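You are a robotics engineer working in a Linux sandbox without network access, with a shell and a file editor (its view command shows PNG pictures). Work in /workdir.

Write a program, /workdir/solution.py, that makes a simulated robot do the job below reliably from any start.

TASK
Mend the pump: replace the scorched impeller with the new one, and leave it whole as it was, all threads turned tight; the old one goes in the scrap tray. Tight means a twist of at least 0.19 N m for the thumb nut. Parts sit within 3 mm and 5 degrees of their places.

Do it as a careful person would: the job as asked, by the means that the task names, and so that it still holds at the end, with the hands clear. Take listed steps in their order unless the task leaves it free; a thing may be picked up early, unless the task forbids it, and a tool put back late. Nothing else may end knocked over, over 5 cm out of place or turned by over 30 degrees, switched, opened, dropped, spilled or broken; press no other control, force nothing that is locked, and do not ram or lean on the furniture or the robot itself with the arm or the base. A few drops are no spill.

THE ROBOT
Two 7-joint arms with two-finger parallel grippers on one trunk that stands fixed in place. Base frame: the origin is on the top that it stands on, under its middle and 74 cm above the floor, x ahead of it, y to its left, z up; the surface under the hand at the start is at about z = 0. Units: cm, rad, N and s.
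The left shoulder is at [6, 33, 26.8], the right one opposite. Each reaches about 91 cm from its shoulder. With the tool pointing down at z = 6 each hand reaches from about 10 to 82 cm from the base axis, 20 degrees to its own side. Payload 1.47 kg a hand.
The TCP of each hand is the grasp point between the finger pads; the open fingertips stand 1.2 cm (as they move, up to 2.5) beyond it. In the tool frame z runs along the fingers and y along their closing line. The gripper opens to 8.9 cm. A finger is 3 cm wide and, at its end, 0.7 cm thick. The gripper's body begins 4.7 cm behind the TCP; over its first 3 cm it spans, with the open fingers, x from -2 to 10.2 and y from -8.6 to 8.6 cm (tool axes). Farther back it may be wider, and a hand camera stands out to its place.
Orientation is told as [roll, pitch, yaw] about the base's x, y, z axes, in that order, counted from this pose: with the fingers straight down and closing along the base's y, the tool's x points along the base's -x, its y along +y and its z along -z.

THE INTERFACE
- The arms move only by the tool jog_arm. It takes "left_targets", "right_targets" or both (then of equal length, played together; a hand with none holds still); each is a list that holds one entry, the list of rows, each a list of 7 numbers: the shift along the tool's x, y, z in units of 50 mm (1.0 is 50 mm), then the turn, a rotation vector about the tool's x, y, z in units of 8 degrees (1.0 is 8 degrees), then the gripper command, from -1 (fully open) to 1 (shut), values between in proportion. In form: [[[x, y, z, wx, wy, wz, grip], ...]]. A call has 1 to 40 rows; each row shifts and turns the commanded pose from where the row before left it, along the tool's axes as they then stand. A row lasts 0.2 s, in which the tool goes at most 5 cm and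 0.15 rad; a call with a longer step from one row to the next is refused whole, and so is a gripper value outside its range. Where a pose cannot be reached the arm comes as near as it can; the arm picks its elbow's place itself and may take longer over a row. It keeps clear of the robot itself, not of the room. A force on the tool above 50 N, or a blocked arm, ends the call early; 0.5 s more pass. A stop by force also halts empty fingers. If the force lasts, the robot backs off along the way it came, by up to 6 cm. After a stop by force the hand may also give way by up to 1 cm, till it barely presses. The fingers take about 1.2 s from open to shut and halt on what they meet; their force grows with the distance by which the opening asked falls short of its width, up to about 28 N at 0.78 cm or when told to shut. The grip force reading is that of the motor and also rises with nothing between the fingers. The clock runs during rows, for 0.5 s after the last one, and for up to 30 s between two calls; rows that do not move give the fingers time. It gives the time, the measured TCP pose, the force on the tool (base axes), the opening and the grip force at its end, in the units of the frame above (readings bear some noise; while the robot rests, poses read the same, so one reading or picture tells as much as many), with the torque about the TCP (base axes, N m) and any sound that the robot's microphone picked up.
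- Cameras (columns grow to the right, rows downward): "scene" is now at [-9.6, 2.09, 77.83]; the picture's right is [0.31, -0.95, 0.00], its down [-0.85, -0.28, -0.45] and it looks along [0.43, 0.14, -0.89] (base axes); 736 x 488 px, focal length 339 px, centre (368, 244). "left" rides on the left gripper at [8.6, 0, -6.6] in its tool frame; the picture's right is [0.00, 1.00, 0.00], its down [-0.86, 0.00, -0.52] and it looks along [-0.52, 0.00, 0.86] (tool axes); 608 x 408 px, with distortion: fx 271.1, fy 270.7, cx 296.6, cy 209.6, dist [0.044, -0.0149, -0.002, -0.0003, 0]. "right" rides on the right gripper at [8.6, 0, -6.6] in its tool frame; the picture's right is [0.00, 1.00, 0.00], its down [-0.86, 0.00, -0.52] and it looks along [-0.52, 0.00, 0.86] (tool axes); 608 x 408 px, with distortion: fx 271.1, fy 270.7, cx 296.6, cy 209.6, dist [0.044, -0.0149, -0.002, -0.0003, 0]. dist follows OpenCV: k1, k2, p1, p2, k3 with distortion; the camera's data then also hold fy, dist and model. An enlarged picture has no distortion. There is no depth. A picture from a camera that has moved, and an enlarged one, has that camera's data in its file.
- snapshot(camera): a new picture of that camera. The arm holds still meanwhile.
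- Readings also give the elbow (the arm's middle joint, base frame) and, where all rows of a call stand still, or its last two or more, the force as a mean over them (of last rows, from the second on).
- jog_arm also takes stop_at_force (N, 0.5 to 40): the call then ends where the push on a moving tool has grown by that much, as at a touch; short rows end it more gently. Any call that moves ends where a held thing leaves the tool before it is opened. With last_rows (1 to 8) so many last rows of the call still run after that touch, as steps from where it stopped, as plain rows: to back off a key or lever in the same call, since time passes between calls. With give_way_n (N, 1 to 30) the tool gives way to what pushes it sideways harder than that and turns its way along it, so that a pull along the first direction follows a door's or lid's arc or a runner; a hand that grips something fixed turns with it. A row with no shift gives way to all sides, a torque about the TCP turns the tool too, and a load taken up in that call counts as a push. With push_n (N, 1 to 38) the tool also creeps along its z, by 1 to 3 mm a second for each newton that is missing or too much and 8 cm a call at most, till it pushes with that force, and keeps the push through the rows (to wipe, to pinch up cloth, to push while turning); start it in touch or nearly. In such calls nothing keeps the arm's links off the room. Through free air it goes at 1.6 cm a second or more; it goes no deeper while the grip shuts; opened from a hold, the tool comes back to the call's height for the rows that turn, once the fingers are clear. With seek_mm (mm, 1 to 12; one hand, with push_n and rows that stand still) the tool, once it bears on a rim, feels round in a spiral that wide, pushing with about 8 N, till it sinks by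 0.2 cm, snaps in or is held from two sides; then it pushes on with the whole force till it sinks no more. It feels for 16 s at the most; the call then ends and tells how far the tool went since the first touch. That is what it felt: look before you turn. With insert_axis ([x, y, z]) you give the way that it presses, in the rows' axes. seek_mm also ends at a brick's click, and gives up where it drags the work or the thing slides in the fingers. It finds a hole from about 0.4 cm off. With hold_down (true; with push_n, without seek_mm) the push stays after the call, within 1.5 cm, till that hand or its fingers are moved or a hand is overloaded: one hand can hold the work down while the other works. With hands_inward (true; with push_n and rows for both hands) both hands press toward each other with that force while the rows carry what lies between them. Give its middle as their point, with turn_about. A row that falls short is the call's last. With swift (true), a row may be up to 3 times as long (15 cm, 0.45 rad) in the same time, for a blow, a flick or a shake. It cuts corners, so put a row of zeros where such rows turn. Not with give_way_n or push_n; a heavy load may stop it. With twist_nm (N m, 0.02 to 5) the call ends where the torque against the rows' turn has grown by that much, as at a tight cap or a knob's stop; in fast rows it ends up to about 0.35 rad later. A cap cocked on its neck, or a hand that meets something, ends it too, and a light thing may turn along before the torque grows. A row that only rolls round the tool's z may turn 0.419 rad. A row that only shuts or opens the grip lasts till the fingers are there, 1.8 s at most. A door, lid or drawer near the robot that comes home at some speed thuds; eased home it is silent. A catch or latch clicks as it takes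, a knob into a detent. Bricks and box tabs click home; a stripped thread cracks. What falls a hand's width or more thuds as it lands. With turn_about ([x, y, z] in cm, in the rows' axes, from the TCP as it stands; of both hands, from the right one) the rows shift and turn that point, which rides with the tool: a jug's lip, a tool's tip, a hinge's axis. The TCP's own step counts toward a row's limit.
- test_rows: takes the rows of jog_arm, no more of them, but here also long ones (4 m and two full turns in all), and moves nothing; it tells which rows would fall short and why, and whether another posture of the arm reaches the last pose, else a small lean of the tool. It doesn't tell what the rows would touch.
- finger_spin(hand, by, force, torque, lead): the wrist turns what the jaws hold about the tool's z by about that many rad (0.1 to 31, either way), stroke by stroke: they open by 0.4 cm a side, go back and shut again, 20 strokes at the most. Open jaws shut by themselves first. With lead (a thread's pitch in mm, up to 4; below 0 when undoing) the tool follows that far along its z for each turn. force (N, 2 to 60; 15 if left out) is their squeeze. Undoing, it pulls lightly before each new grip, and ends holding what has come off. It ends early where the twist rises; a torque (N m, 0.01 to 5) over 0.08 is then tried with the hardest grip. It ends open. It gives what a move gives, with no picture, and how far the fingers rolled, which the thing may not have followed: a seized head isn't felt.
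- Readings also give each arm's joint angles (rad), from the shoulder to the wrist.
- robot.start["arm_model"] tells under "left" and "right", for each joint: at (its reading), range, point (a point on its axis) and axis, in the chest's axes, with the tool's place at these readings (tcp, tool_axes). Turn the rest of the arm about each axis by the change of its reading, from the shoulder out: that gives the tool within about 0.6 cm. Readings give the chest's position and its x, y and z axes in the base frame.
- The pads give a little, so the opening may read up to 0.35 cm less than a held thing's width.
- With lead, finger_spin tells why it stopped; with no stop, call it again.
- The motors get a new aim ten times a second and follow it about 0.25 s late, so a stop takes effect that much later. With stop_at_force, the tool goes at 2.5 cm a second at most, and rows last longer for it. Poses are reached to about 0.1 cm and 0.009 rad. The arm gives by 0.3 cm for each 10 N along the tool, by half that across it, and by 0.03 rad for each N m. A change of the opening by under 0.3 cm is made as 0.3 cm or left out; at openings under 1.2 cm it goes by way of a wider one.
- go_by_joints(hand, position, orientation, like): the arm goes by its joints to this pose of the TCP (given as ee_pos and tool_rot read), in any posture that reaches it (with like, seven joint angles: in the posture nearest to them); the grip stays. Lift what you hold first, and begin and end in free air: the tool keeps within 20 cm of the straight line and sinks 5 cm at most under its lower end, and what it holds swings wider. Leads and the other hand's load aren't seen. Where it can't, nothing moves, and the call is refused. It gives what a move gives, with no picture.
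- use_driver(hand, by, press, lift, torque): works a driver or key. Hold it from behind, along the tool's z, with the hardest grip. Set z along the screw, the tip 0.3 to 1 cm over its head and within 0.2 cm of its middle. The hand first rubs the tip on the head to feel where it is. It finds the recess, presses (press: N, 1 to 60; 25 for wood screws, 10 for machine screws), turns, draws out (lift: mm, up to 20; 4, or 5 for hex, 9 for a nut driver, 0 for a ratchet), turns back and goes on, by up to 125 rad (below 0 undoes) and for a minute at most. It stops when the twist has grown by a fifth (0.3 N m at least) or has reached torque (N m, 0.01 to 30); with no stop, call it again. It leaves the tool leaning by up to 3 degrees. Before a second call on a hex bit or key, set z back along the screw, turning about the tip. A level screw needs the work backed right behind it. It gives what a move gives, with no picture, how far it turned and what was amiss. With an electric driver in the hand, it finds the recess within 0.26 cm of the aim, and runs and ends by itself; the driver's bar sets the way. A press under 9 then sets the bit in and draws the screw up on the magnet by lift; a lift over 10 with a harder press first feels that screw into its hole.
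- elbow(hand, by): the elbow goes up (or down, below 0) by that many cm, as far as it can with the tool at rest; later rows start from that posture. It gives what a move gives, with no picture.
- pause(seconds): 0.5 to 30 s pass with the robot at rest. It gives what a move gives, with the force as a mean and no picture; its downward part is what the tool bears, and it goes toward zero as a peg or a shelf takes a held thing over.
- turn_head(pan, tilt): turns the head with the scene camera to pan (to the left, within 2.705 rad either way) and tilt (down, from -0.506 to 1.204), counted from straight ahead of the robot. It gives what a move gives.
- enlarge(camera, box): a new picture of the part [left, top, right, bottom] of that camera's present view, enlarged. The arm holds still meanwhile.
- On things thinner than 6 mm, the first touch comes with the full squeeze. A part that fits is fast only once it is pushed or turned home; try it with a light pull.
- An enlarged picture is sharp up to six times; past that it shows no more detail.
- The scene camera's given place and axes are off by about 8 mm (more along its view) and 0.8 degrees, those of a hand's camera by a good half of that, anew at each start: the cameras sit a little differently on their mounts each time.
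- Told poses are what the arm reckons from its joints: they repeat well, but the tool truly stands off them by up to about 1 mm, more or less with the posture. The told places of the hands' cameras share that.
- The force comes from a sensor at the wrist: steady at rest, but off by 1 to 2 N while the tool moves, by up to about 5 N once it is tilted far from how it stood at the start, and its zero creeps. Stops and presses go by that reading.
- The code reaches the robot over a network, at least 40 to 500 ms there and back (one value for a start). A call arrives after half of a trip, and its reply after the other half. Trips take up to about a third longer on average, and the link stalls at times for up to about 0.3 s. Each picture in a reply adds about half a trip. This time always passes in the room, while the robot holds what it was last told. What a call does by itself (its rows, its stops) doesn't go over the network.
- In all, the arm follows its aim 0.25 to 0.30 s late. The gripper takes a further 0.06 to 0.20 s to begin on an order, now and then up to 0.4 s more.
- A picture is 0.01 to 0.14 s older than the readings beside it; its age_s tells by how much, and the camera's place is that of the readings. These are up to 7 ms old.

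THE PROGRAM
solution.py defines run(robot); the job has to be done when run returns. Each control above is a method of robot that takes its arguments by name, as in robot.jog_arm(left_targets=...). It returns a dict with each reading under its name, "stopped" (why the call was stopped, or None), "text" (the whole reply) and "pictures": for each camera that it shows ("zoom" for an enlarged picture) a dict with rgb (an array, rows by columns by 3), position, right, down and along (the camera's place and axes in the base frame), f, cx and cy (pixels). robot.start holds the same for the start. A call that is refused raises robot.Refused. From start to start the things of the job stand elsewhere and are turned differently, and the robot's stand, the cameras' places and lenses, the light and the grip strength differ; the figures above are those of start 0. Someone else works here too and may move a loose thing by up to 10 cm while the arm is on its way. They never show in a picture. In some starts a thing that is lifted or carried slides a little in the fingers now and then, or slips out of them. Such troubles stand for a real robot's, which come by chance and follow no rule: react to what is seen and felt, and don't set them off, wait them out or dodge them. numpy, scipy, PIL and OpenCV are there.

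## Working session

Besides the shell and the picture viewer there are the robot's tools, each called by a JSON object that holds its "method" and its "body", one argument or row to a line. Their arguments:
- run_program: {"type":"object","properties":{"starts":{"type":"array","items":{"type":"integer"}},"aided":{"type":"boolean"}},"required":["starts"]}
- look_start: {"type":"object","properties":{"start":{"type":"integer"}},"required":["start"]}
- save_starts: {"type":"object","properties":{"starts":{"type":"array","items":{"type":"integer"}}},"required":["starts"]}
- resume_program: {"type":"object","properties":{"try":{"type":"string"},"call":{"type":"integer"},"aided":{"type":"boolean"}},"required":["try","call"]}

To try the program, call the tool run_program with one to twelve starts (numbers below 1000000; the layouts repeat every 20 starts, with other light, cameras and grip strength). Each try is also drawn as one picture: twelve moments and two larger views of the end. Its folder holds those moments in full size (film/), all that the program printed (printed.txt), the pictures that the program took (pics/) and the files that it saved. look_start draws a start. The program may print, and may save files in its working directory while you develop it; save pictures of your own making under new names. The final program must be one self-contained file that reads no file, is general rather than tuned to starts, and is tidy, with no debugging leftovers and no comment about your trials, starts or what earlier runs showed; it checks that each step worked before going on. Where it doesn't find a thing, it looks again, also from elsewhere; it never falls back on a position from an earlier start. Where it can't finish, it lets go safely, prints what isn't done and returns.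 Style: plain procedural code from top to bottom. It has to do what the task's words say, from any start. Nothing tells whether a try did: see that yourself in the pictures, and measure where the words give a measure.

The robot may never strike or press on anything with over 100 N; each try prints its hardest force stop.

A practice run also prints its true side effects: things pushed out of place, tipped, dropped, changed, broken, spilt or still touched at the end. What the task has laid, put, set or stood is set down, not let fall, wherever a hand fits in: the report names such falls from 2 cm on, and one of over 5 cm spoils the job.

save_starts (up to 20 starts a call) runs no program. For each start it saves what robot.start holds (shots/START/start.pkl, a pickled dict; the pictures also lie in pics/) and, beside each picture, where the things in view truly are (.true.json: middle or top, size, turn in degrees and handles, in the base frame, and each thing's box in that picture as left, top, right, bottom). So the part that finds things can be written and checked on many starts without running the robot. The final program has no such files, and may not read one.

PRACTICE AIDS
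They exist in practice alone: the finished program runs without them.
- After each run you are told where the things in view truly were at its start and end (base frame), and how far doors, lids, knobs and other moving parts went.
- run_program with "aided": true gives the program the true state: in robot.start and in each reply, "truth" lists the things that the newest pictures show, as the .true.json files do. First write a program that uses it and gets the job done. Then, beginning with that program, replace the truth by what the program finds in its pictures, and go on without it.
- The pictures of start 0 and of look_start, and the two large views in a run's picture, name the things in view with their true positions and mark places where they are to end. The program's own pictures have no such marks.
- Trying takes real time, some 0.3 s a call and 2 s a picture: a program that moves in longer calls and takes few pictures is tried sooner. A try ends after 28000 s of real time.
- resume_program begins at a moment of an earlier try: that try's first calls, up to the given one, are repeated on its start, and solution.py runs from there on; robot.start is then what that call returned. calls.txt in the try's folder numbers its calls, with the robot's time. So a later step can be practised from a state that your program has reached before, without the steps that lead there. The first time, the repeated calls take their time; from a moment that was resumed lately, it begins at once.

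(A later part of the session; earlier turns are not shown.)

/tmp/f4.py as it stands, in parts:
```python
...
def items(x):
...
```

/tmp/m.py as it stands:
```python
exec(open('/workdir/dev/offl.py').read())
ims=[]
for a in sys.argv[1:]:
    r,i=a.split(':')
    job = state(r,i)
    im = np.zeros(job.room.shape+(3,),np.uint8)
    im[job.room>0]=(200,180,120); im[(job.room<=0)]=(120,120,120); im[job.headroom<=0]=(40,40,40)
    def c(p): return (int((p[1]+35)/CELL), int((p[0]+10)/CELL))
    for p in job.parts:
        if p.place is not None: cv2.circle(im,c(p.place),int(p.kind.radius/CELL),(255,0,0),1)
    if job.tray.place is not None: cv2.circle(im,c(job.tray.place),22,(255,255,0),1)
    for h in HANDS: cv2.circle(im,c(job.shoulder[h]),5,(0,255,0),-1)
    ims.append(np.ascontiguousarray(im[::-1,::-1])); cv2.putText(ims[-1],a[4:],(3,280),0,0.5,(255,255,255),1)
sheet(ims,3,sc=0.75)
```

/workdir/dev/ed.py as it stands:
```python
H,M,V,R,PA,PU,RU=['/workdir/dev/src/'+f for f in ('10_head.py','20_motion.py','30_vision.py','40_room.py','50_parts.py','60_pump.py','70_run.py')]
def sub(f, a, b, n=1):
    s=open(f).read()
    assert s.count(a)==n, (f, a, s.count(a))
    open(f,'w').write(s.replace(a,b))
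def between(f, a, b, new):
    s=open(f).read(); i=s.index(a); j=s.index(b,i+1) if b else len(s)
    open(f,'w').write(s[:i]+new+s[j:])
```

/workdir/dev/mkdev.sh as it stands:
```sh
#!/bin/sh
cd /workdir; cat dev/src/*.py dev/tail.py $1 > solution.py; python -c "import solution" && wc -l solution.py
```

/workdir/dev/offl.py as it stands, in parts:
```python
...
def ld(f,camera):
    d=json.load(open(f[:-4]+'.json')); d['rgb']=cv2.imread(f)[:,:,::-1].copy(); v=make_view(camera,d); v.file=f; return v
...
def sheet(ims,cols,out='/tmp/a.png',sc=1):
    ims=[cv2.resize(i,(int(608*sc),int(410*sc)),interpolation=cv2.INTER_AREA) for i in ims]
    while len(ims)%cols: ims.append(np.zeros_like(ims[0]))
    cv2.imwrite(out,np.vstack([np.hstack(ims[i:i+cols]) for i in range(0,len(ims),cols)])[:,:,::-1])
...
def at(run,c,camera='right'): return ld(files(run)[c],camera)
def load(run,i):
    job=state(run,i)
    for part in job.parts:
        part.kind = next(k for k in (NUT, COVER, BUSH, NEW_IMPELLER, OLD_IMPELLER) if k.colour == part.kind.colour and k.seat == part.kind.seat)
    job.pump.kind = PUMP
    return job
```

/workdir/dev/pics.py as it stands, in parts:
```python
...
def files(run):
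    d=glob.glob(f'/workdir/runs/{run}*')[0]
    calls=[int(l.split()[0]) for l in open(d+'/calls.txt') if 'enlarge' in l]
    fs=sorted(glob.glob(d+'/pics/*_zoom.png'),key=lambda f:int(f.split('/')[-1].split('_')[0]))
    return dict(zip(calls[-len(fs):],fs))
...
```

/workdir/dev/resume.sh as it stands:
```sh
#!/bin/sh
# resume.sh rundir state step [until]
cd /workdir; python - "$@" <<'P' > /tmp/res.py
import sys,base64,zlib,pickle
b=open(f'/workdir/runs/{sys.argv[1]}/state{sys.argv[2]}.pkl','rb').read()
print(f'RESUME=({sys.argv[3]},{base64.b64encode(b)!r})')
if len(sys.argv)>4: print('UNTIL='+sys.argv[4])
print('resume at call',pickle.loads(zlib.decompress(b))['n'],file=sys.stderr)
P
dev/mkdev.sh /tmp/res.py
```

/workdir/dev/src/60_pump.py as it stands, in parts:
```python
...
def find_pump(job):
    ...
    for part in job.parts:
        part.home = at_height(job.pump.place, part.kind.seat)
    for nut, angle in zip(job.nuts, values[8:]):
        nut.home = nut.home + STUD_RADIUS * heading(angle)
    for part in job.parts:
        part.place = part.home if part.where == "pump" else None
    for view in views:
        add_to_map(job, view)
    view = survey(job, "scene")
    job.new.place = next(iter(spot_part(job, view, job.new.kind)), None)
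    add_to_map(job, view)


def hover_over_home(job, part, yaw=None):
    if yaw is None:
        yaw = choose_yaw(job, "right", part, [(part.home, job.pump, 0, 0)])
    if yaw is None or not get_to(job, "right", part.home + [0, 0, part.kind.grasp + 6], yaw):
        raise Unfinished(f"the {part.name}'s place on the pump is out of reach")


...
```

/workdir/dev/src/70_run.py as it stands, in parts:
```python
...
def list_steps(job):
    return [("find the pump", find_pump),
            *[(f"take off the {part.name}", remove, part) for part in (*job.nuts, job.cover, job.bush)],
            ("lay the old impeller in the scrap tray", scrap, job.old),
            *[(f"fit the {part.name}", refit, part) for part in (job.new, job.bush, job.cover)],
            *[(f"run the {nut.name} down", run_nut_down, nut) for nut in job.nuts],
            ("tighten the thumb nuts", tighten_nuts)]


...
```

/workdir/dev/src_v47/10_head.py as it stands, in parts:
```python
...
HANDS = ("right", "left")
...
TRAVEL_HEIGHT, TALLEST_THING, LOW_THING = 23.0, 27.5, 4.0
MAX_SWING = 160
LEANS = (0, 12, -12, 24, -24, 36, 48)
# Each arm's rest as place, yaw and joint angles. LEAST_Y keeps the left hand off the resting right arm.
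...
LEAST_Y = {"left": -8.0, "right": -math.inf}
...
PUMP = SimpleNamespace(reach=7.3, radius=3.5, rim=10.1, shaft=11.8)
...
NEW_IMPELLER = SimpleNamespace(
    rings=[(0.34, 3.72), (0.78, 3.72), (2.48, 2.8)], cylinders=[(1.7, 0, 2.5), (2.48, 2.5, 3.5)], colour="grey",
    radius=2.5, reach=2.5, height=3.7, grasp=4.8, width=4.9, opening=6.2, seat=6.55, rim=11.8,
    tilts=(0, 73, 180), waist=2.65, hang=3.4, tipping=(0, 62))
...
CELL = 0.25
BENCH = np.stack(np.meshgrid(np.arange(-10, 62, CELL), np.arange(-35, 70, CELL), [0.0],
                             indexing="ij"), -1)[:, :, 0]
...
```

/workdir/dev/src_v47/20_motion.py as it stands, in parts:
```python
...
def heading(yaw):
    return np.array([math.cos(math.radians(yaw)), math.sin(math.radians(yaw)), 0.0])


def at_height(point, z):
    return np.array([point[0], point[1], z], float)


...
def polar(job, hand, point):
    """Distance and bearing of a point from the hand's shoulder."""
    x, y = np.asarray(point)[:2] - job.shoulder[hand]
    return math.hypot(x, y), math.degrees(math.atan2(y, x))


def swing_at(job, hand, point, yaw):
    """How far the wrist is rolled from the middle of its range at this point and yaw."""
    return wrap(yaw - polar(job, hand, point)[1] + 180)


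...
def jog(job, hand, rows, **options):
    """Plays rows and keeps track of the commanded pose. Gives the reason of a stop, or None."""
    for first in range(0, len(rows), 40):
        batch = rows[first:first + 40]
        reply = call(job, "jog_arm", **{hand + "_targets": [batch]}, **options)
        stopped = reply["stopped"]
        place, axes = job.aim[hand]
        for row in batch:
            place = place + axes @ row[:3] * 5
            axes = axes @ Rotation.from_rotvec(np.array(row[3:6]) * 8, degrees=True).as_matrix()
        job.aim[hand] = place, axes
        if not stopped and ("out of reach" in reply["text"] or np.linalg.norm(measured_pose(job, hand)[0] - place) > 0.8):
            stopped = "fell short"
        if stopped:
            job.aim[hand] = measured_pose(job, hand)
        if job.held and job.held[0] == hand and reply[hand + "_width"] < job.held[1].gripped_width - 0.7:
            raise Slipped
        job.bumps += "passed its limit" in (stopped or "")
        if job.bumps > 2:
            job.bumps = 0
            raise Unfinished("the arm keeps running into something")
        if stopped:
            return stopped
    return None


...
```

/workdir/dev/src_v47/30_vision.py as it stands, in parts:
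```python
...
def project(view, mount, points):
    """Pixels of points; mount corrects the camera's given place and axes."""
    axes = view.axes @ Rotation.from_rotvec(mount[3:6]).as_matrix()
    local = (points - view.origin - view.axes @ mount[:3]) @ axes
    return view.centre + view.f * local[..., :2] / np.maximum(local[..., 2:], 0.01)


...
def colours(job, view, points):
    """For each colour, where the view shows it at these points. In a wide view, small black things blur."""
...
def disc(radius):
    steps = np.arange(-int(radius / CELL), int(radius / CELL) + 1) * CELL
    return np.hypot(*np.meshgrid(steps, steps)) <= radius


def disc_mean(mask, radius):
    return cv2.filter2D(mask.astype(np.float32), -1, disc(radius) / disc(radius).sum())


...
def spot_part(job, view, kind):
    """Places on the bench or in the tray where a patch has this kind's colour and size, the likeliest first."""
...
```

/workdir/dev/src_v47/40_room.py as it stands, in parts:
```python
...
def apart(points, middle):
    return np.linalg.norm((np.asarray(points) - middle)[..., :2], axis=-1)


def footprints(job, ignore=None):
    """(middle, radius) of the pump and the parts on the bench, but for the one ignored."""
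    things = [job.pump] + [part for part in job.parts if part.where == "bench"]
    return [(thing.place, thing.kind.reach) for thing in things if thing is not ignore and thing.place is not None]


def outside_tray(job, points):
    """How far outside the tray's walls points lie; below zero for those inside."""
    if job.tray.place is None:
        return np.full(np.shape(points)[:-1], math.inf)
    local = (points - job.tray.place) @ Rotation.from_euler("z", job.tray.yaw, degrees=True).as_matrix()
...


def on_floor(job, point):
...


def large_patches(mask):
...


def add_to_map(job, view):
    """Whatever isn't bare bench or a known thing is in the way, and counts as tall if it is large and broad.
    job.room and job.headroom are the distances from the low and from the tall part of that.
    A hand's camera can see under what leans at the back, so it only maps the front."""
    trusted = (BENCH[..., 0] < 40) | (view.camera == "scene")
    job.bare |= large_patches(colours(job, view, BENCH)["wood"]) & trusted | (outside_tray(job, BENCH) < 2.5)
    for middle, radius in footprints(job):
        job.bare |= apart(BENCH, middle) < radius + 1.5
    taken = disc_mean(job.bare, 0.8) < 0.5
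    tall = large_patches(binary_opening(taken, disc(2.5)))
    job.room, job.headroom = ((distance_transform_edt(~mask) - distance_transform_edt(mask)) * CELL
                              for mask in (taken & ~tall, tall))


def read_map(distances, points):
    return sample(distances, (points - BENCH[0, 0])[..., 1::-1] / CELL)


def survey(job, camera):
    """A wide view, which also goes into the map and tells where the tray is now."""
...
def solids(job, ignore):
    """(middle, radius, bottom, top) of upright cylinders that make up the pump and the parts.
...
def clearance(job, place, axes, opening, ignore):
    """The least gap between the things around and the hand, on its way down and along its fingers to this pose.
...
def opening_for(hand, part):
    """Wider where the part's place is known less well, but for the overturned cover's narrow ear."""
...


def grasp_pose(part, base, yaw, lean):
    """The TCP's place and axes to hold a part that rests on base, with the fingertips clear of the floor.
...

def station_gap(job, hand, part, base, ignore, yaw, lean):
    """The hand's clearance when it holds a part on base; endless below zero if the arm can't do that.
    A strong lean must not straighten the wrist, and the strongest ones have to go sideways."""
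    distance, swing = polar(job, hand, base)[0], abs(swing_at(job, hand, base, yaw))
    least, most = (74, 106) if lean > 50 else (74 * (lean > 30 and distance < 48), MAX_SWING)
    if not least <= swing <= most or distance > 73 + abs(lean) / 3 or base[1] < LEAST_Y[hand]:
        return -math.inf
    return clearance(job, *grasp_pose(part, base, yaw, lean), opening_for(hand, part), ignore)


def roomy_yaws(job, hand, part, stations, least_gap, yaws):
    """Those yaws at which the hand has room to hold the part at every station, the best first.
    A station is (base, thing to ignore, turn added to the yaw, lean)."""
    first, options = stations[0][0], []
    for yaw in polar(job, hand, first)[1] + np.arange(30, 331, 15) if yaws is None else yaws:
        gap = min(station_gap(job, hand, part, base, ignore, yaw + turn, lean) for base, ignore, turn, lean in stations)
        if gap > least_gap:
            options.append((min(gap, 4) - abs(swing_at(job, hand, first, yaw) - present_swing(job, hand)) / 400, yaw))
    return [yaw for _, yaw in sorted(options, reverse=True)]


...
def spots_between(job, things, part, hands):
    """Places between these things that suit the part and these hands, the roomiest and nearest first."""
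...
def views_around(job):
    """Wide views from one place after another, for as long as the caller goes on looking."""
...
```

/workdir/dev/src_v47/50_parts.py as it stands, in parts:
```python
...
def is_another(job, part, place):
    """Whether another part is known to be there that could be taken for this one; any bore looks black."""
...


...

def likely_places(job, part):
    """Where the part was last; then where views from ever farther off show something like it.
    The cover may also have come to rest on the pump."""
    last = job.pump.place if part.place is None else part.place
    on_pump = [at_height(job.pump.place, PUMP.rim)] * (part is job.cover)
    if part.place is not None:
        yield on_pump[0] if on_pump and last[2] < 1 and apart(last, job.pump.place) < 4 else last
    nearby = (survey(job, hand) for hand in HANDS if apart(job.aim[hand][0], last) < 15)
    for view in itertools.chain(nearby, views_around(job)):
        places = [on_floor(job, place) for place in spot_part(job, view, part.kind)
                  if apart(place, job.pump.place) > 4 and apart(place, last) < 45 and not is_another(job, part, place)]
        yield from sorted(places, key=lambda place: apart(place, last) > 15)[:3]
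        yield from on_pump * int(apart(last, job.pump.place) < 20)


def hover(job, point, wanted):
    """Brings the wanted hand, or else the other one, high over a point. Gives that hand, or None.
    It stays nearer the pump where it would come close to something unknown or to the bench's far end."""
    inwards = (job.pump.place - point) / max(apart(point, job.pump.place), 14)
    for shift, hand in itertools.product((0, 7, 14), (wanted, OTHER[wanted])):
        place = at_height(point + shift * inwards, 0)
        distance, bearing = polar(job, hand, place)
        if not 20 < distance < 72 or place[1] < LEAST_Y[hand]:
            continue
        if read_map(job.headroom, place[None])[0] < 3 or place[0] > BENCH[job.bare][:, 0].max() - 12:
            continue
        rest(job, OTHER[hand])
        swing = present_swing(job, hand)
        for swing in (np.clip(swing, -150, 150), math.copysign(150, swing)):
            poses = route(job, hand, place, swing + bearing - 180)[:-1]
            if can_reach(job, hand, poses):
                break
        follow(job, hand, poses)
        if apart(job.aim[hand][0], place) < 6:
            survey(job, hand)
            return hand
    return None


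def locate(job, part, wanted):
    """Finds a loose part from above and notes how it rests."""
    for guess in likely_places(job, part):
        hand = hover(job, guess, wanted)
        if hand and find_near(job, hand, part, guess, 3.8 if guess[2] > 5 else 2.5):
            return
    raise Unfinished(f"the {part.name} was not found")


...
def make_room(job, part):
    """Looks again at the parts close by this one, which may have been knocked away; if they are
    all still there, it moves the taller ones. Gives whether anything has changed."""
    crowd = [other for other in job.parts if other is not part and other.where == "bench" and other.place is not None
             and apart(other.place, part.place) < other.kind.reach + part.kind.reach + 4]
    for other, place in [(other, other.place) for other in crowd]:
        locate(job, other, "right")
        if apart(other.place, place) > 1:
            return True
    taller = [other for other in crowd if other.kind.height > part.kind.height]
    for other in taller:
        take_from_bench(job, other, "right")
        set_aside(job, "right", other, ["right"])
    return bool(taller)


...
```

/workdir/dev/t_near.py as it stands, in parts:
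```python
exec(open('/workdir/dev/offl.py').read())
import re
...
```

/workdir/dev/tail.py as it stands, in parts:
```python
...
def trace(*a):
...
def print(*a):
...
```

```bash
cd /workdir; cat > /tmp/t.py <<'E'
exec(open('/workdir/dev/offl.py').read())
job=load('048_start711',1)
print(job.new.place)
F=files('048_start711'); ks=[k for k in F if k<=18]; print(ks)
v=at('048_start711',ks[-1],'scene')
print(spot_part(job,v,NEW_IMPELLER))
seen=colours(job,v,BENCH+[0,0,2.6]); 
ims=[v.rgb.astype(np.uint8), np.repeat((seen['grey']*255).astype(np.uint8)[::-1,::-1,None],3,2)]
job7=load('048_start711',7); print(job7.new.place)
sheet(ims,2,sc=1.2)
E
python /tmp/t.py
```

```text
[61.75 50.    0.  ]
[4, 7, 9, 11, 13, 15, 17, 18]
[array([61.75, 50.  ,  0.  ]), array([  6.75, -28.75,   0.  ]), array([15.  , 11.75,  0.  ]), array([ 61.75, -19.5 ,   0.  ]), array([34.5, 18.5,  0. ])]
[61.75 50.    0.  ]
```

View /tmp/a.png

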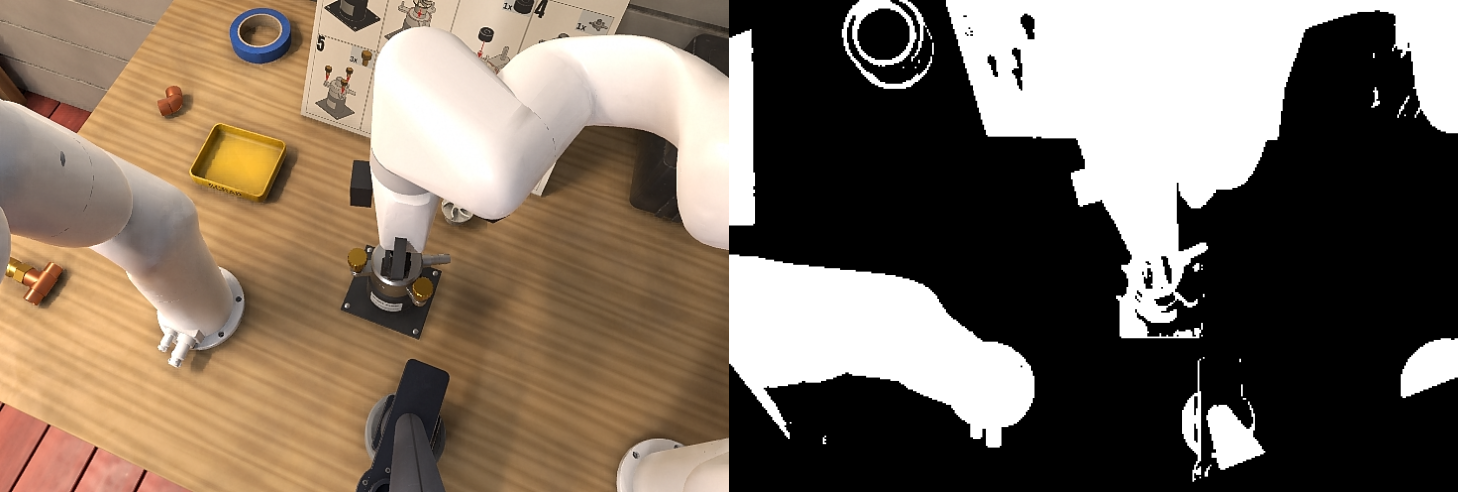

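```bash
cd /workdir; dev/T 048_start710 30 110 | grep -v 'shape 0.78 None'; echo; dev/T 048_start716 40 110; echo; dev/L 048_start715 120 | sed -n '/===== 6/,/===== 7/p' | grep -v ' down \[' | head -24;  dev/L 048_start714 120 | sed -n '/===== 6/,/===== 7/p' | grep -v ' down \[' | head -24
```

```text
[405 683s] SLIP at [33.6 37.72 10.37] width 6.14
[411 688s] sight old impeller [31.33 37.61 0.4 0. ] 0.0 0.0
[416 694s] sight old impeller [41.64 59.76 -0.46 0. ] 0.36 0.83
[420 699s] sight old impeller [10.33 70.25 0.72 0. ] 0.08 0.22
[435 737s] sight old impeller [20.61 70.23 -0.39 -0. ] 0.03 0.0
[439 741s] sight old impeller [41.55 59.43 0.11 -0. ] 0.28 0.85
[443 746s] sight old impeller [39.07 71.06 -0.6 0. ] 0.04 0.22
[454 776s] sight old impeller [41.55 59.7 -0.36 -0. ] 0.32 0.83
[458 781s] sight old impeller [31.16 70.96 0.32 -0. ] 0.08 0.18
[467 799s] sight old impeller [ 7.12 61.12 -1.15 -0. ] 0.24 0.72
[471 805s] sight old impeller [41.47 59.97 -1.35 -0. ] 0.34 0.83
[475 809s] sight old impeller [39.67 71.62 1.53 0. ] 0.1 0.57
[482 820s] sight old impeller [41.57 60.64 -1.02 -0. ] 0.33 0.76
[489 834s] sight old impeller [40.92 60.12 -0.88 0. ] 0.32 0.78
[493 840s] sight old impeller [ 5.16 63.17 -1.37 0. ] 0.34 0.47
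[503 861s] sight old impeller [41.33 59.8 -0.25 0. ] 0.38 0.82
[510 883s] sight old impeller [41.48 60. -1.49 0. ] 0.37 0.83
[514 888s] sight old impeller [ 4. 61.33 -1.66 -0. ] 0.24 0.69
[514 888s] PRINT Stopped: the old impeller was not found. Not done: lay the old impeller in the scrap tray; fi

[253 434s] SLIP at [28.01 -1.96 14.8 ] width 2.9
[259 439s] sight thrust bush [28.56 7.9 10.28 0. ] 0.51 0.0
[263 441s] sight thrust bush [28.93 0.07 0. 0. ] 0.01 0.0
[268 445s] sight thrust bush [ 32.4 -12.36 0. -0. ] 0.78 0.11
[272 449s] sight thrust bush [28.8 12.23 0. -0. ] 0.23 0.0
[276 452s] sight thrust bush [33.02 2.83 0. -0. ] 0.42 0.67
[281 456s] sight thrust bush [36.45 9.61 -0. 0. ] 0.02 0.0
[285 460s] sight thrust bush [ 32.42 -12.35 0. 0. ] 0.68 0.07
[289 463s] sight thrust bush [36.74 -4.47 0. 0. ] 0.65 0.03
[296 470s] sight thrust bush [36.8 -4.58 0. 0. ] 0.68 0.08
[300 473s] sight thrust bush [23.68 13.07 -0. 0. ] 0.46 0.67
[304 478s] sight thrust bush [ 32.39 -12.42 -0. -0. ] 0.7 0.03
[311 490s] sight thrust bush [23.81 12.96 0. 0. ] 0.45 0.61
[315 493s] sight thrust bush [33.98 10.77 0. 0. ] 0.24 0.0
[319 496s] sight thrust bush [33.15 12.94 0. -0. ] 0.43 0.62
[326 509s] sight thrust bush [36.79 -4.54 0. -0. ] 0.75 0.07
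[330 511s] sight thrust bush [32.99 2.73 0. 0. ] 0.43 0.67
[334 515s] sight thrust bush [33.01 13.04 0. 0. ] 0.4 0.62
[341 528s] sight thrust bush [33.13 13. 0. 0. ] 0.36 0.62
[345 531s] sight thrust bush [23.81 12.97 0. 0. ] 0.42 0.6
[349 533s] sight thrust bush [23.81 2.65 0. -0. ] 0.44 0.67
[360 565s] sight thrust bush [33.03 2.8 -0. -0. ] 0.42 0.67
[364 568s] sight thrust bush [39.25 1.8 0. 0. ] 0.03 0.0
[368 571s] sight thrust bush [50.11 22.63 -0. -0. ] 0.21 0.18
[383 611s] sight thrust bush [31.93 -3.58 0. 0. ] 0.01 0.0
[387 614s] sight thrust bush [39.29 1.43 -0. -0. ] 0.04 0.0
[391 617s] sight thrust bush [34.24 -5.52 -0. 0. ] 0.04 0.0
[402 645s] sight thrust bush [33.04 2.78 0. -0. ] 0.43 0.67
[406 648s] sight thrust bush [39.38 1.86 0. 0. ] 0.03 0.0
[410 651s] sight thrust bush [35.35 -6.72 -0. -0. ] 0.26 0.0
[417 660s] sight thrust bush [ 32.43 -12.32 0. 0. ] 0.65 0.04
[421 664s] sight thrust bush [36.79 -4.42 0. 0. ] 0.71 0.1
[425 666s] sight thrust bush [38.33 8.22 0. 0. ] 0.02 0.0
[425 666s] PRINT Stopped: the thrust bush was not found. Not done: take off the thrust bush; lay the old impel

[258 402s] ===== 6 lay the old impeller in the scrap tray tests 58
[262 408s] sight old impeller [28.47 13.12 6.55 0. ] 0.78 0.92
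[265 414s] grip old impeller None 4.88
[284 430s] set down old impeller -0.05 2.37
[287 433s] sight old impeller [31.47 27.93 0. 0. ] 0.91 1.0
[294 454s] sight old impeller [31.3 28.29 -0.48 -0. ] 0.9 1.0
[297 463s] approach left 274.45 0 0 4.28
[298 463s] sight old impeller [31.96 27.61 -0.42 0. ] 0.94 1.0
[301 470s] grip old impeller None 4.84
[307 476s] tray left (array([23.35, 42.36, 0.4 ]), (343.34533096444295), 0) [23.81 42.73 0. ] 1.0
[308 478s] TEXT heard: thud
[308 478s] INJECT old impeller
[308 478s] SLIP at [23.39 42.35 11.25] width 6.08
[308 478s] PRINT The old impeller has slipped out of the hand.
[316 500s] TEXT right hand out of reach, approached as far as the arm can: row 26 (row 26: the arm is stretched; short b
[323 520s] sight old impeller [24.36 43.65 1.13 0. ] 0.2 0.0
[323 520s] shape 0.84 (73, 140, array([28.16, 40.28, 0.4 ]))
[323 520s] FOUND old impeller bench [28.16 40.28 0.4 ] 73
[323 520s] ===== 6 lay the old impeller in the scrap tray tests 78
[327 522s] sight old impeller [27.32 40.23 0.36 -0. ] 0.22 0.96
[327 522s] shape 0.88 (73, 180, array([28.11, 40.22, 0.4 ]))
[332 529s] ===== 7 fit the new impeller tests 80
[276 426s] ===== 6 lay the old impeller in the scrap tray tests 61
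[280 430s] sight old impeller [28.46 3.01 6.55 0. ] 0.58 0.92
[283 436s] grip old impeller None 4.84
[286 442s] INJECT old impeller
[286 442s] SLIP at [34.17 11.72 15.37] width 6.0
[286 442s] PRINT The old impeller has slipped out of the hand.
[292 447s] sight old impeller [33.96 9.2 0. 0. ] 0.48 0.0
[292 447s] shape 0.78 None
[297 450s] sight old impeller [43.58 17.8 0.4 -0. ] 0.33 0.54
[297 450s] shape 0.93 (73, 40, array([41.42, 15.95, 0.4 ]))
[297 450s] FOUND old impeller bench [41.42 15.95 0.4 ] 73
[297 450s] ===== 6 lay the old impeller in the scrap tray tests 65
[304 468s] sight old impeller [42.65 17. -0.47 -0. ] 0.35 0.97
[304 468s] shape 0.86 (73, 40, array([42.04, 16.31, 0.4 ]))
[309 475s] ===== 7 fit the new impeller tests 67
```

```bash
cd /workdir; cat > /tmp/t.py <<'E'
exec(open('/workdir/dev/offl.py').read())
F=files('048_start713')
ref=None; ims=[]
for k,f in F.items():
    v=ld(f,'scene')
    if v.origin[2]>70 and 400<k<620:
        px=project(v,np.zeros(6),np.array([46.,-22,8]))
        x,y=int(px[0]),int(px[1]); im=v.rgb[max(y-70,0):y+50,x-100:x+80].astype(np.uint8).copy(); im=cv2.resize((255*(im/255.)**0.6).astype(np.uint8),(608,410)); cv2.putText(im,str(k),(5,40),0,1.5,(255,255,0),3)
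        cv2.line(im,(304,0),(304,410),(0,255,0),1)
        ims.append(im)
sheet(ims,4,sc=0.55)
E
python /tmp/t.py
```

```text
(no output)
```

View /tmp/a.png

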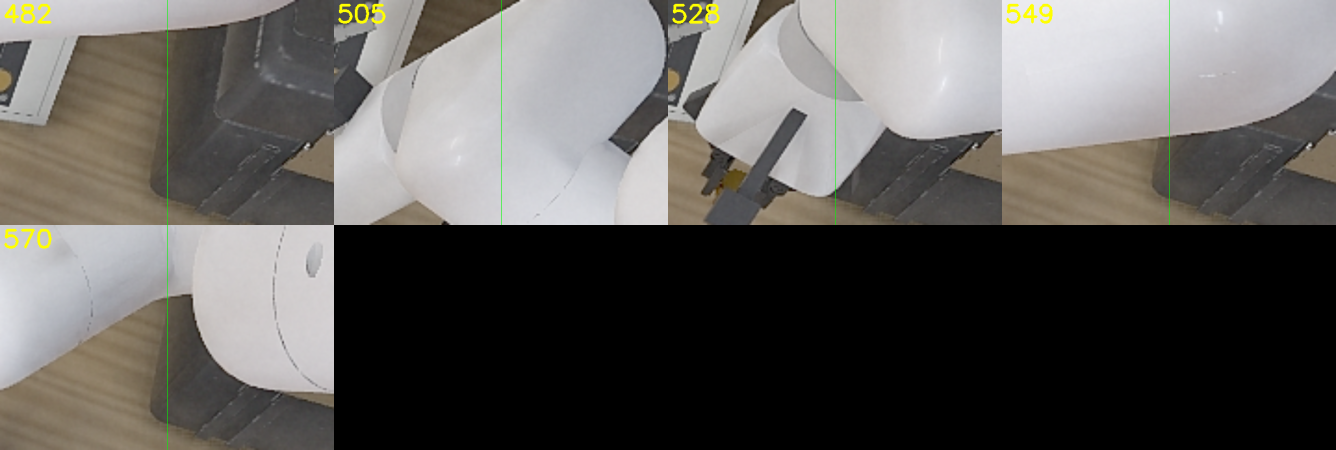

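```bash
cd /workdir; cat > /tmp/t.py <<'E'
exec(open('/workdir/dev/offl.py').read())
F=files('048_start713')
ref=None
vs=[(k,ld(f,'scene')) for k,f in F.items()]
vs=[(k,v) for k,v in vs if v.origin[2]>70]
def patch(v,m=0):
    px=project(v,np.zeros(6),np.array([46.,-22,8])); x,y=int(px[0]),int(px[1]); return v.rgb[y+10-m:y+45+m,x-22-m:x+50+m,1].copy()
t=patch(dict(vs)[482])
for k,v in vs:
    r=cv2.matchTemplate(patch(v,10),t,cv2.TM_CCOEFF_NORMED); _,mx,_,loc=cv2.minMaxLoc(r); print(k,round(mx,2),np.array(loc)-10,end=' | ')
E
python /tmp/t.py; echo; grep -h 'tool box middle' -o -r runs/048_start713/*.txt | head -2; grep -c . runs/048_start713/calls.txt; dev/L 048_start713 130 | sed -n '/^\[564/,/^\[600/p' | grep -v ' down \['
```

```text
3 0.96 [0 0] | 17 0.0 [-10   9] | 78 -0.15 [ -2 -10] | 168 0.2 [-10  10] | 251 0.43 [-10  10] | 268 -0.13 [-10  10] | 291 0.18 [ 10 -10] | 308 0.97 [0 0] | 375 -0.02 [ 10 -10] | 482 1.0 [0 0] | 505 0.35 [ -1 -10] | 528 0.46 [10 10] | 549 0.98 [0 0] | 570 0.66 [-4  7] | 
847
[564 866s] approach right 280 0 90 2.33
[567 871s] grip thrust bush None 1.67
[589 909s] set down thrust bush 0.1 0.0
[597 920s] sight thrust bush [26.78 -2.39 -0. -0. ] 0.93 0.99
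[600 930s] approach right 100.83 0 0 4.15
```

```bash
cd /workdir; sed -n '567,597p' runs/048_start713/calls.txt | awk '{printf "%s %s %s | ", $1,$2,$4}'; ls runs/048_start713/film; python - <<'E'
import cv2,glob,numpy as np
fs=sorted(glob.glob('/workdir/runs/048_start713/film/*'))
ims=[cv2.imread(f) for f in fs]
print([i.shape for i in ims][:2])
ref=ims[8]; t=ref[170:205,555:600,1]
for f,im in zip(fs,ims):
    if im.shape!=ref.shape: continue
    r=cv2.matchTemplate(im[160:215,545:610,1],t,cv2.TM_CCOEFF_NORMED); _,mx,_,loc=cv2.minMaxLoc(r); print(f.split('/')[-1],round(mx,2),np.array(loc)-10)
cv2.imwrite('/tmp/a.png',np.hstack([cv2.resize((255*(im[60:300,450:736]/255.)**0.6).astype(np.uint8),None,fx=2,fy=2) for im in (ims[8],ims[11])]))
E
```

```text
567 871.2 jog_arm | 568 872.6 jog_arm | 569 873.4 jog_arm | 570 873.4 enlarge | 571 876.8 test_rows | 572 879.6 jog_arm | 573 880.4 jog_arm | 574 882.9 jog_arm | 575 883.2 test_rows | 576 883.6 test_rows | 577 886.6 jog_arm | 578 892.0 jog_arm | 579 892.3 test_rows | 580 892.5 test_rows | 581 892.6 test_rows | 582 896.4 jog_arm | 583 898.4 jog_arm | 584 901.0 jog_arm | 585 901.1 test_rows | 586 902.3 jog_arm | 587 903.1 jog_arm | 588 905.6 jog_arm | 589 908.8 jog_arm | 590 910.2 jog_arm | 591 911.6 jog_arm | 592 915.9 jog_arm | 593 917.2 go_by_joints | 594 917.3 test_rows | 595 920.3 jog_arm | 596 920.4 enlarge | 597 920.6 enlarge | 00_0s.png
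01_53s.png
02_87s.png
03_142s.png
04_226s.png
05_315s.png
06_487s.png
07_643s.png
08_795s.png
09_981s.png
10_1147s.png
11_1362s.png
[(400, 640, 3), (400, 640, 3)]
00_0s.png 0.97 [0 0]
01_53s.png 0.06 [10 10]
02_87s.png 0.05 [10 10]
03_142s.png 0.39 [-1 -4]
04_226s.png 0.74 [ 10 -10]
05_315s.png 0.64 [10 10]
06_487s.png 0.99 [0 0]
07_643s.png -0.49 [  6 -10]
08_795s.png 1.0 [0 0]
09_981s.png 0.83 [10 -2]
10_1147s.png -0.37 [ 4 -6]
11_1362s.png 0.97 [2 0]
```

View /tmp/a.png

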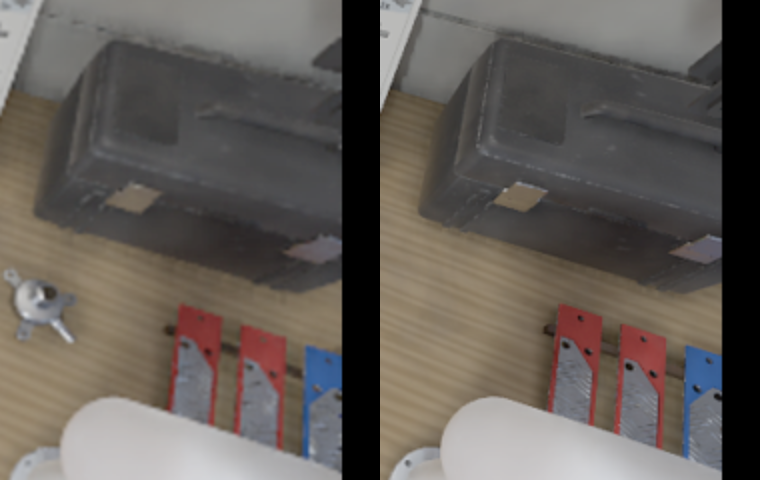

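```bash
cd /workdir; cat >> dev/tail.py <<'E'
_sd = set_down
def set_down(job, hand, part, base, yaw, lean):
    r = _sd(job, hand, part, base, yaw, lean)
    if not r or lean > 30: trace('SETDOWN', r, hand, base, float(yaw), lean, 'at', job.aim[hand][0], 'elbow', np.array(job.now[hand + '_elbow']), 'F', np.array(job.now[hand + '_wrist_force']), str(job.now.get('stopped'))[:90])
    return r
E
dev/resume.sh 048_start713 8 8 9
```

```text
1715 solution.pyresume at call 442
```

{"method": "resume_program", "body": {
  "try": "048_start713",
  "call": 442
}}

```text
start 713: the program ran to its end; ended at 962 s after 176 calls; force stops 0; side effects: none; picture: runs/049_start713/film.png
truly, at the start (base frame, cm): new impeller middle [3.3, 10.2, 1.8], turned -73.0 degrees; pump cover middle [19.6, 7.6, 11.4], turned -90.0 degrees; thumb nut middle [23.7, 8.0, 11.3], turned -90.0 degrees; thumb nut middle [16.3, 12.7, 11.3], turned -90.0 degrees; thumb nut middle [15.5, 3.7, 11.3], turned -90.0 degrees; scrap top [26.2, 37.8, 0.4], turned -65.0 degrees; pump leaflet middle [53.7, 10.0, 13.3], turned -79.0 degrees; copper elbow middle [36.5, 55.0, 1.4], turned 130.0 degrees; masking tape middle [56.0, 47.0, 1.3], turned -65.0 degrees; scrap tray middle [26.2, 37.8, 1.3], turned -65.0 degrees
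truly, at the end (base frame, cm): 
truly, parts that move: tool box lid turns from 0 (shut) to 105 (open) degrees: -0 at the start, -0 to -0 on the way, -0 at the end
The pump is mended and the old impeller lies in the scrap tray.
```

```bash
cd /workdir; dev/L 049_start713 260 | grep 'SETDOWN\|set down'; python /tmp/m.py 048_start713:8; python - <<'E'
import cv2; im=cv2.imread('/tmp/a.png'); cv2.imwrite('/tmp/a.png',cv2.resize(im[:,:456],None,fx=1.5,fy=1.5))
E
```

```text
[489 740s] set down first nut -1.8 0.18
[511 778s] set down first nut -0.37 1.02
[513 781s] SETDOWN True right [ 37.25 -14. 0. ] 106.3 62 at [35.23 -7.09 6.34] elbow [-1.19 -7.2 39.79] F [ 1.4 -0.3 -0.9] None
[534 818s] set down first nut 0.01 2.13
[556 854s] set down thrust bush -0.01 0.38
[575 886s] SETDOWN False right [17.5 -9.5 0. ] 318.92 62 at [ 18.49 -10.36 4.66] elbow [ 17.5 -31.51 54.19] F [-1. 1.3 0.9] stopped in row 5 (right hand): the force on the tool changed by as much as was asked; the 
[579 897s] SETDOWN False right [26. -6. 0.] 338.47 62 at [27.22 -6.48 4.31] elbow [ 25.49 -30.02 49.12] F [-1. 1.5 0.3] stopped in row 5 (right hand): the force on the tool changed by as much as was asked; the 
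[581 898s] SETDOWN False right [39. 6.25 0. ] 124.94 62 at [27.18 -6.12 4.53] elbow [ 26.62 -33. 48.3 ] F [-0.6 1.2 -0.4] stopped in row 1 (right hand): the arm was blocked; the commanded pose is now the measured
[583 900s] SETDOWN False right [38.25 10.5 0. ] 143.45 62 at [27.09 -6.08 4.52] elbow [ 30.09 -46.09 38.4 ] F [-0.9 1.1 -0.6] stopped in row 1 (right hand): the arm was blocked; the commanded pose is now the measured
[588 909s] set down thrust bush 0.26 0.25
[590 912s] SETDOWN True right [22.25 -4.5 0. ] 330.31 62 at [27.99 -7.78 5.57] elbow [ 27.61 -48.5 40.29] F [-1.2 0.9 -0.5] None
```

View /tmp/a.png

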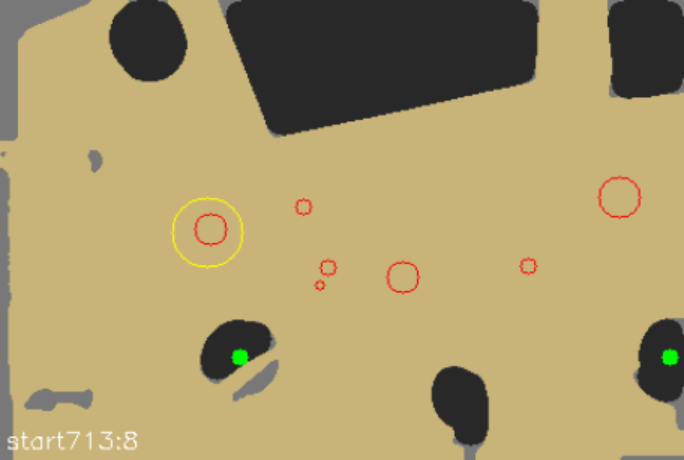

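```bash
cd /workdir; cat > /tmp/t.py <<'E'
exec(open('/workdir/dev/offl.py').read())
def cam(v,job):
    if v.origin[2]>70: return 'scene'
    return 'left' if v.f<0 else None
ims=[]
for run,st,name,true in (('048_start716','slip253','bush',(24.5,-27.5,0)),('048_start710','slip405','old',(56.8,44,0))):
    job=load(run,st); part=getattr(job,name); n=int(st[4:])
    for k,f in files(run).items():
        if k<n: continue
        v=ld(f,'right')
        if v.origin[2]>70: v.camera='scene'
        elif v.f>400: continue
        px=project(v,np.zeros(6),np.array(true,float))
        if not (0<px[0]<v.rgb.shape[1] and 0<px[1]<v.rgb.shape[0]): continue
        c=spot_part(job,v,part.kind)
        d=[i for i,p in enumerate(c) if apart(p,np.array(true))<3]
        print(run[-3:],k,v.camera,len(c),d,px.round(), end=' | ')
        if len(ims)<6 or (name=='old' and len(ims)<12):
            x,y=px.astype(int); im=cv2.copyMakeBorder(v.rgb.astype(np.uint8),60,60,90,90,0)[y:y+120,x:x+180]; ims.append(im)
    print()
sheet(ims,6,sc=0.4)
E
python /tmp/t.py
```

```text
716 262 right 6 [0] [ 77. 175.] | 716 264 right 8 [0] [ 77. 175.] | 716 267 right 8 [0] [137. 151.] | 716 275 right 9 [] [  1. 155.] | 716 277 scene 21 [0] [641. 383.] | 716 284 right 8 [0] [139. 151.] | 716 288 right 6 [0] [ 52. 141.] | 716 292 right 13 [0] [150.  73.] | 716 303 right 6 [0] [116.  40.] | 716 359 right 8 [0] [ 87. 212.] | 716 363 right 8 [0] [ 50. 202.] | 716 376 right 7 [] [127. 295.] | 716 382 right 10 [0] [133. 207.] | 716 386 right 9 [0] [ 43. 208.] | 716 390 right 9 [0] [134. 207.] | 716 401 right 8 [0] [ 61. 217.] | 716 405 right 7 [0] [ 30. 210.] | 716 409 right 7 [0] [126. 206.] | 716 413 scene 18 [0] [641. 383.] | 716 416 right 7 [0] [173. 178.] | 716 420 right 7 [0] [107. 192.] | 716 424 right 6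 [0] [ 21. 214.] | 
710 410 right 6 [0] [ 76. 145.] | 710 412 right 6 [0] [ 75. 145.] | 710 421 scene 1 [0] [303.  26.] | 710 426 right 1 [0] [505. 308.] | 710 429 right 58 [] [159. 339.] | 710 448 right 6 [1] [334. 314.] | 710 461 right 12 [5] [ 55. 209.] | 710 478 right 2 [0] [312. 256.] | 710 481 right 2 [0] [200. 233.] | 710 485 right 4 [1] [128. 161.] | 710 488 right 2 [1] [110.  16.] | 710 496 right 1 [0] [506. 104.] | 710 499 right 2 [1] [328. 263.] | 710 502 right 2 [0] [102.  21.] | 710 506 scene 5 [1] [303.  26.] | 
```

View /tmp/a.png

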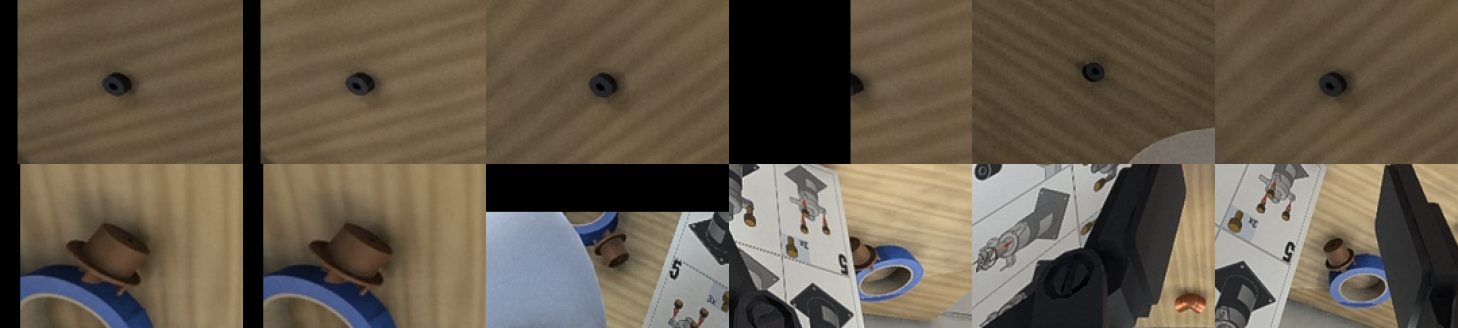

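```bash
cd /workdir/dev; cat > /tmp/e.py <<'E'
from ed import *
between(PA, 'def likely_places(job, part):', 'def hover(job, point, wanted):', '''def likely_places(job, part):
    """Where the part was last; then where views from ever farther off show something like it, each
    place twice at most. The cover may also have come to rest on the pump."""
    last = job.pump.place if part.place is None else part.place
    on_pump = [at_height(job.pump.place, PUMP.rim)] * (part is job.cover)
    if part.place is not None:
        yield on_pump[0] if on_pump and last[2] < 1 and apart(last, job.pump.place) < 4 else last
    nearby = (survey(job, hand) for hand in HANDS if apart(job.aim[hand][0], last) < 15)
    tried = []
    for view in itertools.chain(nearby, views_around(job)):
        places = [on_floor(job, place) for place in spot_part(job, view, part.kind)
                  if (4 < apart(place, job.pump.place) < 45 or 4 < apart(place, last) < 20)
                  and not is_another(job, part, place)]
        places = [place for looks in (0, 1) for place in places
                  if sum(apart(place, other) < 2 for other in tried) == looks][:4]
        tried += places
        yield from sorted(places, key=lambda place: apart(place, last) > 15)
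        yield from on_pump * int(apart(last, job.pump.place) < 20)


''')
sub(PA, '''if (4 < apart(place, job.pump.place) < 45 or 4 < apart(place, last) < 20)
                  and not is_another(job, part, place)]''', '''if apart(place, job.pump.place) > 4 and not is_another(job, part, place)
                  and (apart(place, job.pump.place) < 45 or apart(place, last) < 20)]''')
sub(PA, 'def locate(job, part, wanted):', 'def locate(job, part, wanted="right"):')
sub(PA, '''3.8 if guess[2] > 5 else 2.5):
            return
''', '''3.8 if guess[2] > 5 else 2.5):
            redraw_map(job)
            return
''')
sub(PA, 'locate(job, other, "right")', 'locate(job, other)')
between(R, 'def add_to_map(job, view):', 'def read_map(distances, points):', '''def redraw_map(job):
    """Whatever isn't bare bench or a known thing is in the way, and counts as tall if it is large and broad.
    job.room and job.headroom are the distances from the low and from the tall part of that."""
    job.bare |= outside_tray(job, BENCH) < 2.5
    for middle, radius in footprints(job):
        job.bare |= apart(BENCH, middle) < radius + 1.5
    taken = disc_mean(job.bare, 0.8) < 0.5
    tall = large_patches(binary_opening(taken, disc(2.5)))
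    job.room, job.headroom = ((distance_transform_edt(~mask) - distance_transform_edt(mask)) * CELL
                              for mask in (taken & ~tall, tall))


def add_to_map(job, view):
    """A hand's camera can see under what leans at the back, so it only maps the front."""
    trusted = (BENCH[..., 0] < 40) | (view.camera == "scene")
    job.bare |= large_patches(colours(job, view, BENCH)["wood"]) & trusted
    redraw_map(job)


''')
between(PU, '''    view = survey(job, "scene")
    job.new.place''', 'def hover_over_home', '''    survey(job, "scene")


''')
sub(RU, '''("find the pump", find_pump),
''', '''("find the pump", find_pump),
            ("find the new impeller", locate, job.new),
''')
between(R, 'def station_gap(', 'def roomy_yaws(', '''def station_gap(job, hand, part, base, ignore, yaw, lean):
    """The hand's clearance when it holds a part on base; endless below zero if the arm can't do that.
    A strong lean must not straighten the wrist, the strongest ones have to go sideways, and none
    may bring the bulky wrist near something tall."""
    distance, swing = polar(job, hand, base)[0], abs(swing_at(job, hand, base, yaw))
    least, most = (74, 106) if lean > 50 else (74 * (lean > 30 and distance < 48), MAX_SWING)
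    if not least <= swing <= most or distance > 73 + abs(lean) / 3 or base[1] < LEAST_Y[hand]:
        return -math.inf
    place, axes = grasp_pose(part, base, yaw, lean)
    wrist = place - WRIST.behind * axes[:, 2]
    at_hand, at_wrist = read_map(job.headroom, np.array([place, wrist]))
    if wrist[2] < TALLEST_THING + 2 and at_wrist < min(at_hand, WRIST.radius):
        return -math.inf
    return clearance(job, place, axes, opening_for(hand, part), ignore)


''')
sub(H, 'MAX_SWING = 160\n', 'WRIST = SimpleNamespace(behind=28.0, radius=10.0)\nMAX_SWING = 160\n')
sub(M, '''job.bumps += "passed its limit" in (stopped or "")''', '''job.bumps += any(words in (stopped or "") for words in ("passed its limit", "was blocked"))''')
E
PYTHONPATH=. python /tmp/e.py; cd /workdir; grep -c 'was blocked' runs/0{39,44,46,47,48}*/log.txt | grep -v ':0'; cat > /tmp/t.py <<'E'
exec(open('/workdir/dev/offl.py').read())
for r in sorted(glob.glob('/workdir/runs/04[78]*')):
    r=r.split('/')[-1]
    try: job=load(r,8)
    except Exception: continue
    out=[]
    for part in (job.bush,job.nuts[0]):
        part.tilt=90; part.waist=np.array([0,0,1.]); 
        spots=spots_between(job,footprints(job,part),part,['right'])
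        for rad in (-99,10):
            WRIST.radius=rad
            n=[len(roomy_yaws(job,'right',part,[(s,part,0,62)],0.5,None)) for s in spots]
            out.append((len(spots),sum(x>0 for x in n)))
        part.tilt=0
    print(r[-3:],out)
E
python /tmp/t.py
```

```text
700 [(50, 2), (50, 2), (50, 2), (50, 2)]
701 [(50, 11), (50, 11), (50, 12), (50, 12)]
702 [(50, 16), (50, 14), (50, 15), (50, 14)]
703 [(50, 7), (50, 6), (50, 7), (50, 6)]
704 [(50, 10), (50, 8), (50, 12), (50, 8)]
705 [(50, 12), (50, 12), (50, 13), (50, 13)]
706 [(50, 1), (50, 1), (50, 7), (50, 7)]
707 [(50, 3), (50, 3), (50, 4), (50, 4)]
708 [(50, 3), (50, 3), (50, 13), (50, 12)]
709 [(50, 5), (50, 4), (50, 7), (50, 3)]
712 [(50, 21), (50, 20), (50, 20), (50, 20)]
713 [(50, 6), (50, 6), (50, 8), (50, 8)]
714 [(50, 12), (50, 12), (50, 8), (50, 8)]
715 [(50, 9), (50, 9), (50, 19), (50, 17)]
717 [(50, 19), (50, 16), (50, 17), (50, 11)]
718 [(50, 24), (50, 23), (50, 23), (50, 22)]
719 [(50, 10), (50, 8), (50, 9), (50, 8)]
```

```bash
cd /workdir; cat > /tmp/t.py <<'E'
exec(open('/workdir/dev/offl.py').read())
ims=[]
for r in ('047_start700','047_start706','047_start707'):
    job=load(r,8); part=job.bush
    part.tilt=90; part.waist=np.array([0,0,1.]); 
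    spots=spots_between(job,footprints(job,part),part,['right'])
    im = np.zeros(job.room.shape+(3,),np.uint8)
    im[job.room>0]=(200,180,120); im[(job.room<=0)]=(120,120,120); im[job.headroom<=0]=(40,40,40)
    def c(p): return (int((p[1]+35)/CELL), int((p[0]+10)/CELL))
    for m,rad,_,_ in solids(job,part): cv2.circle(im,c(m),int(rad/CELL),(255,0,0),1)
    cv2.circle(im,c(job.tray.place),22,(255,255,0),1)
    n=0
    for s in spots:
        ys=roomy_yaws(job,'right',part,[(s,part,0,62)],0.1,None); n+=bool(ys)
        cv2.circle(im,c(s),2,(0,120,0) if ys else (0,0,255),-1)
        for y in ys: cv2.line(im,c(s),c(s+24.7*heading(y)),(0,120,0),1)
    print(r,n)
    ims.append(np.ascontiguousarray(im[::-1,::-1]))
sheet(ims,3,sc=0.85)
E
python /tmp/t.py
```

```text
047_start700 11
047_start706 12
047_start707 11
```

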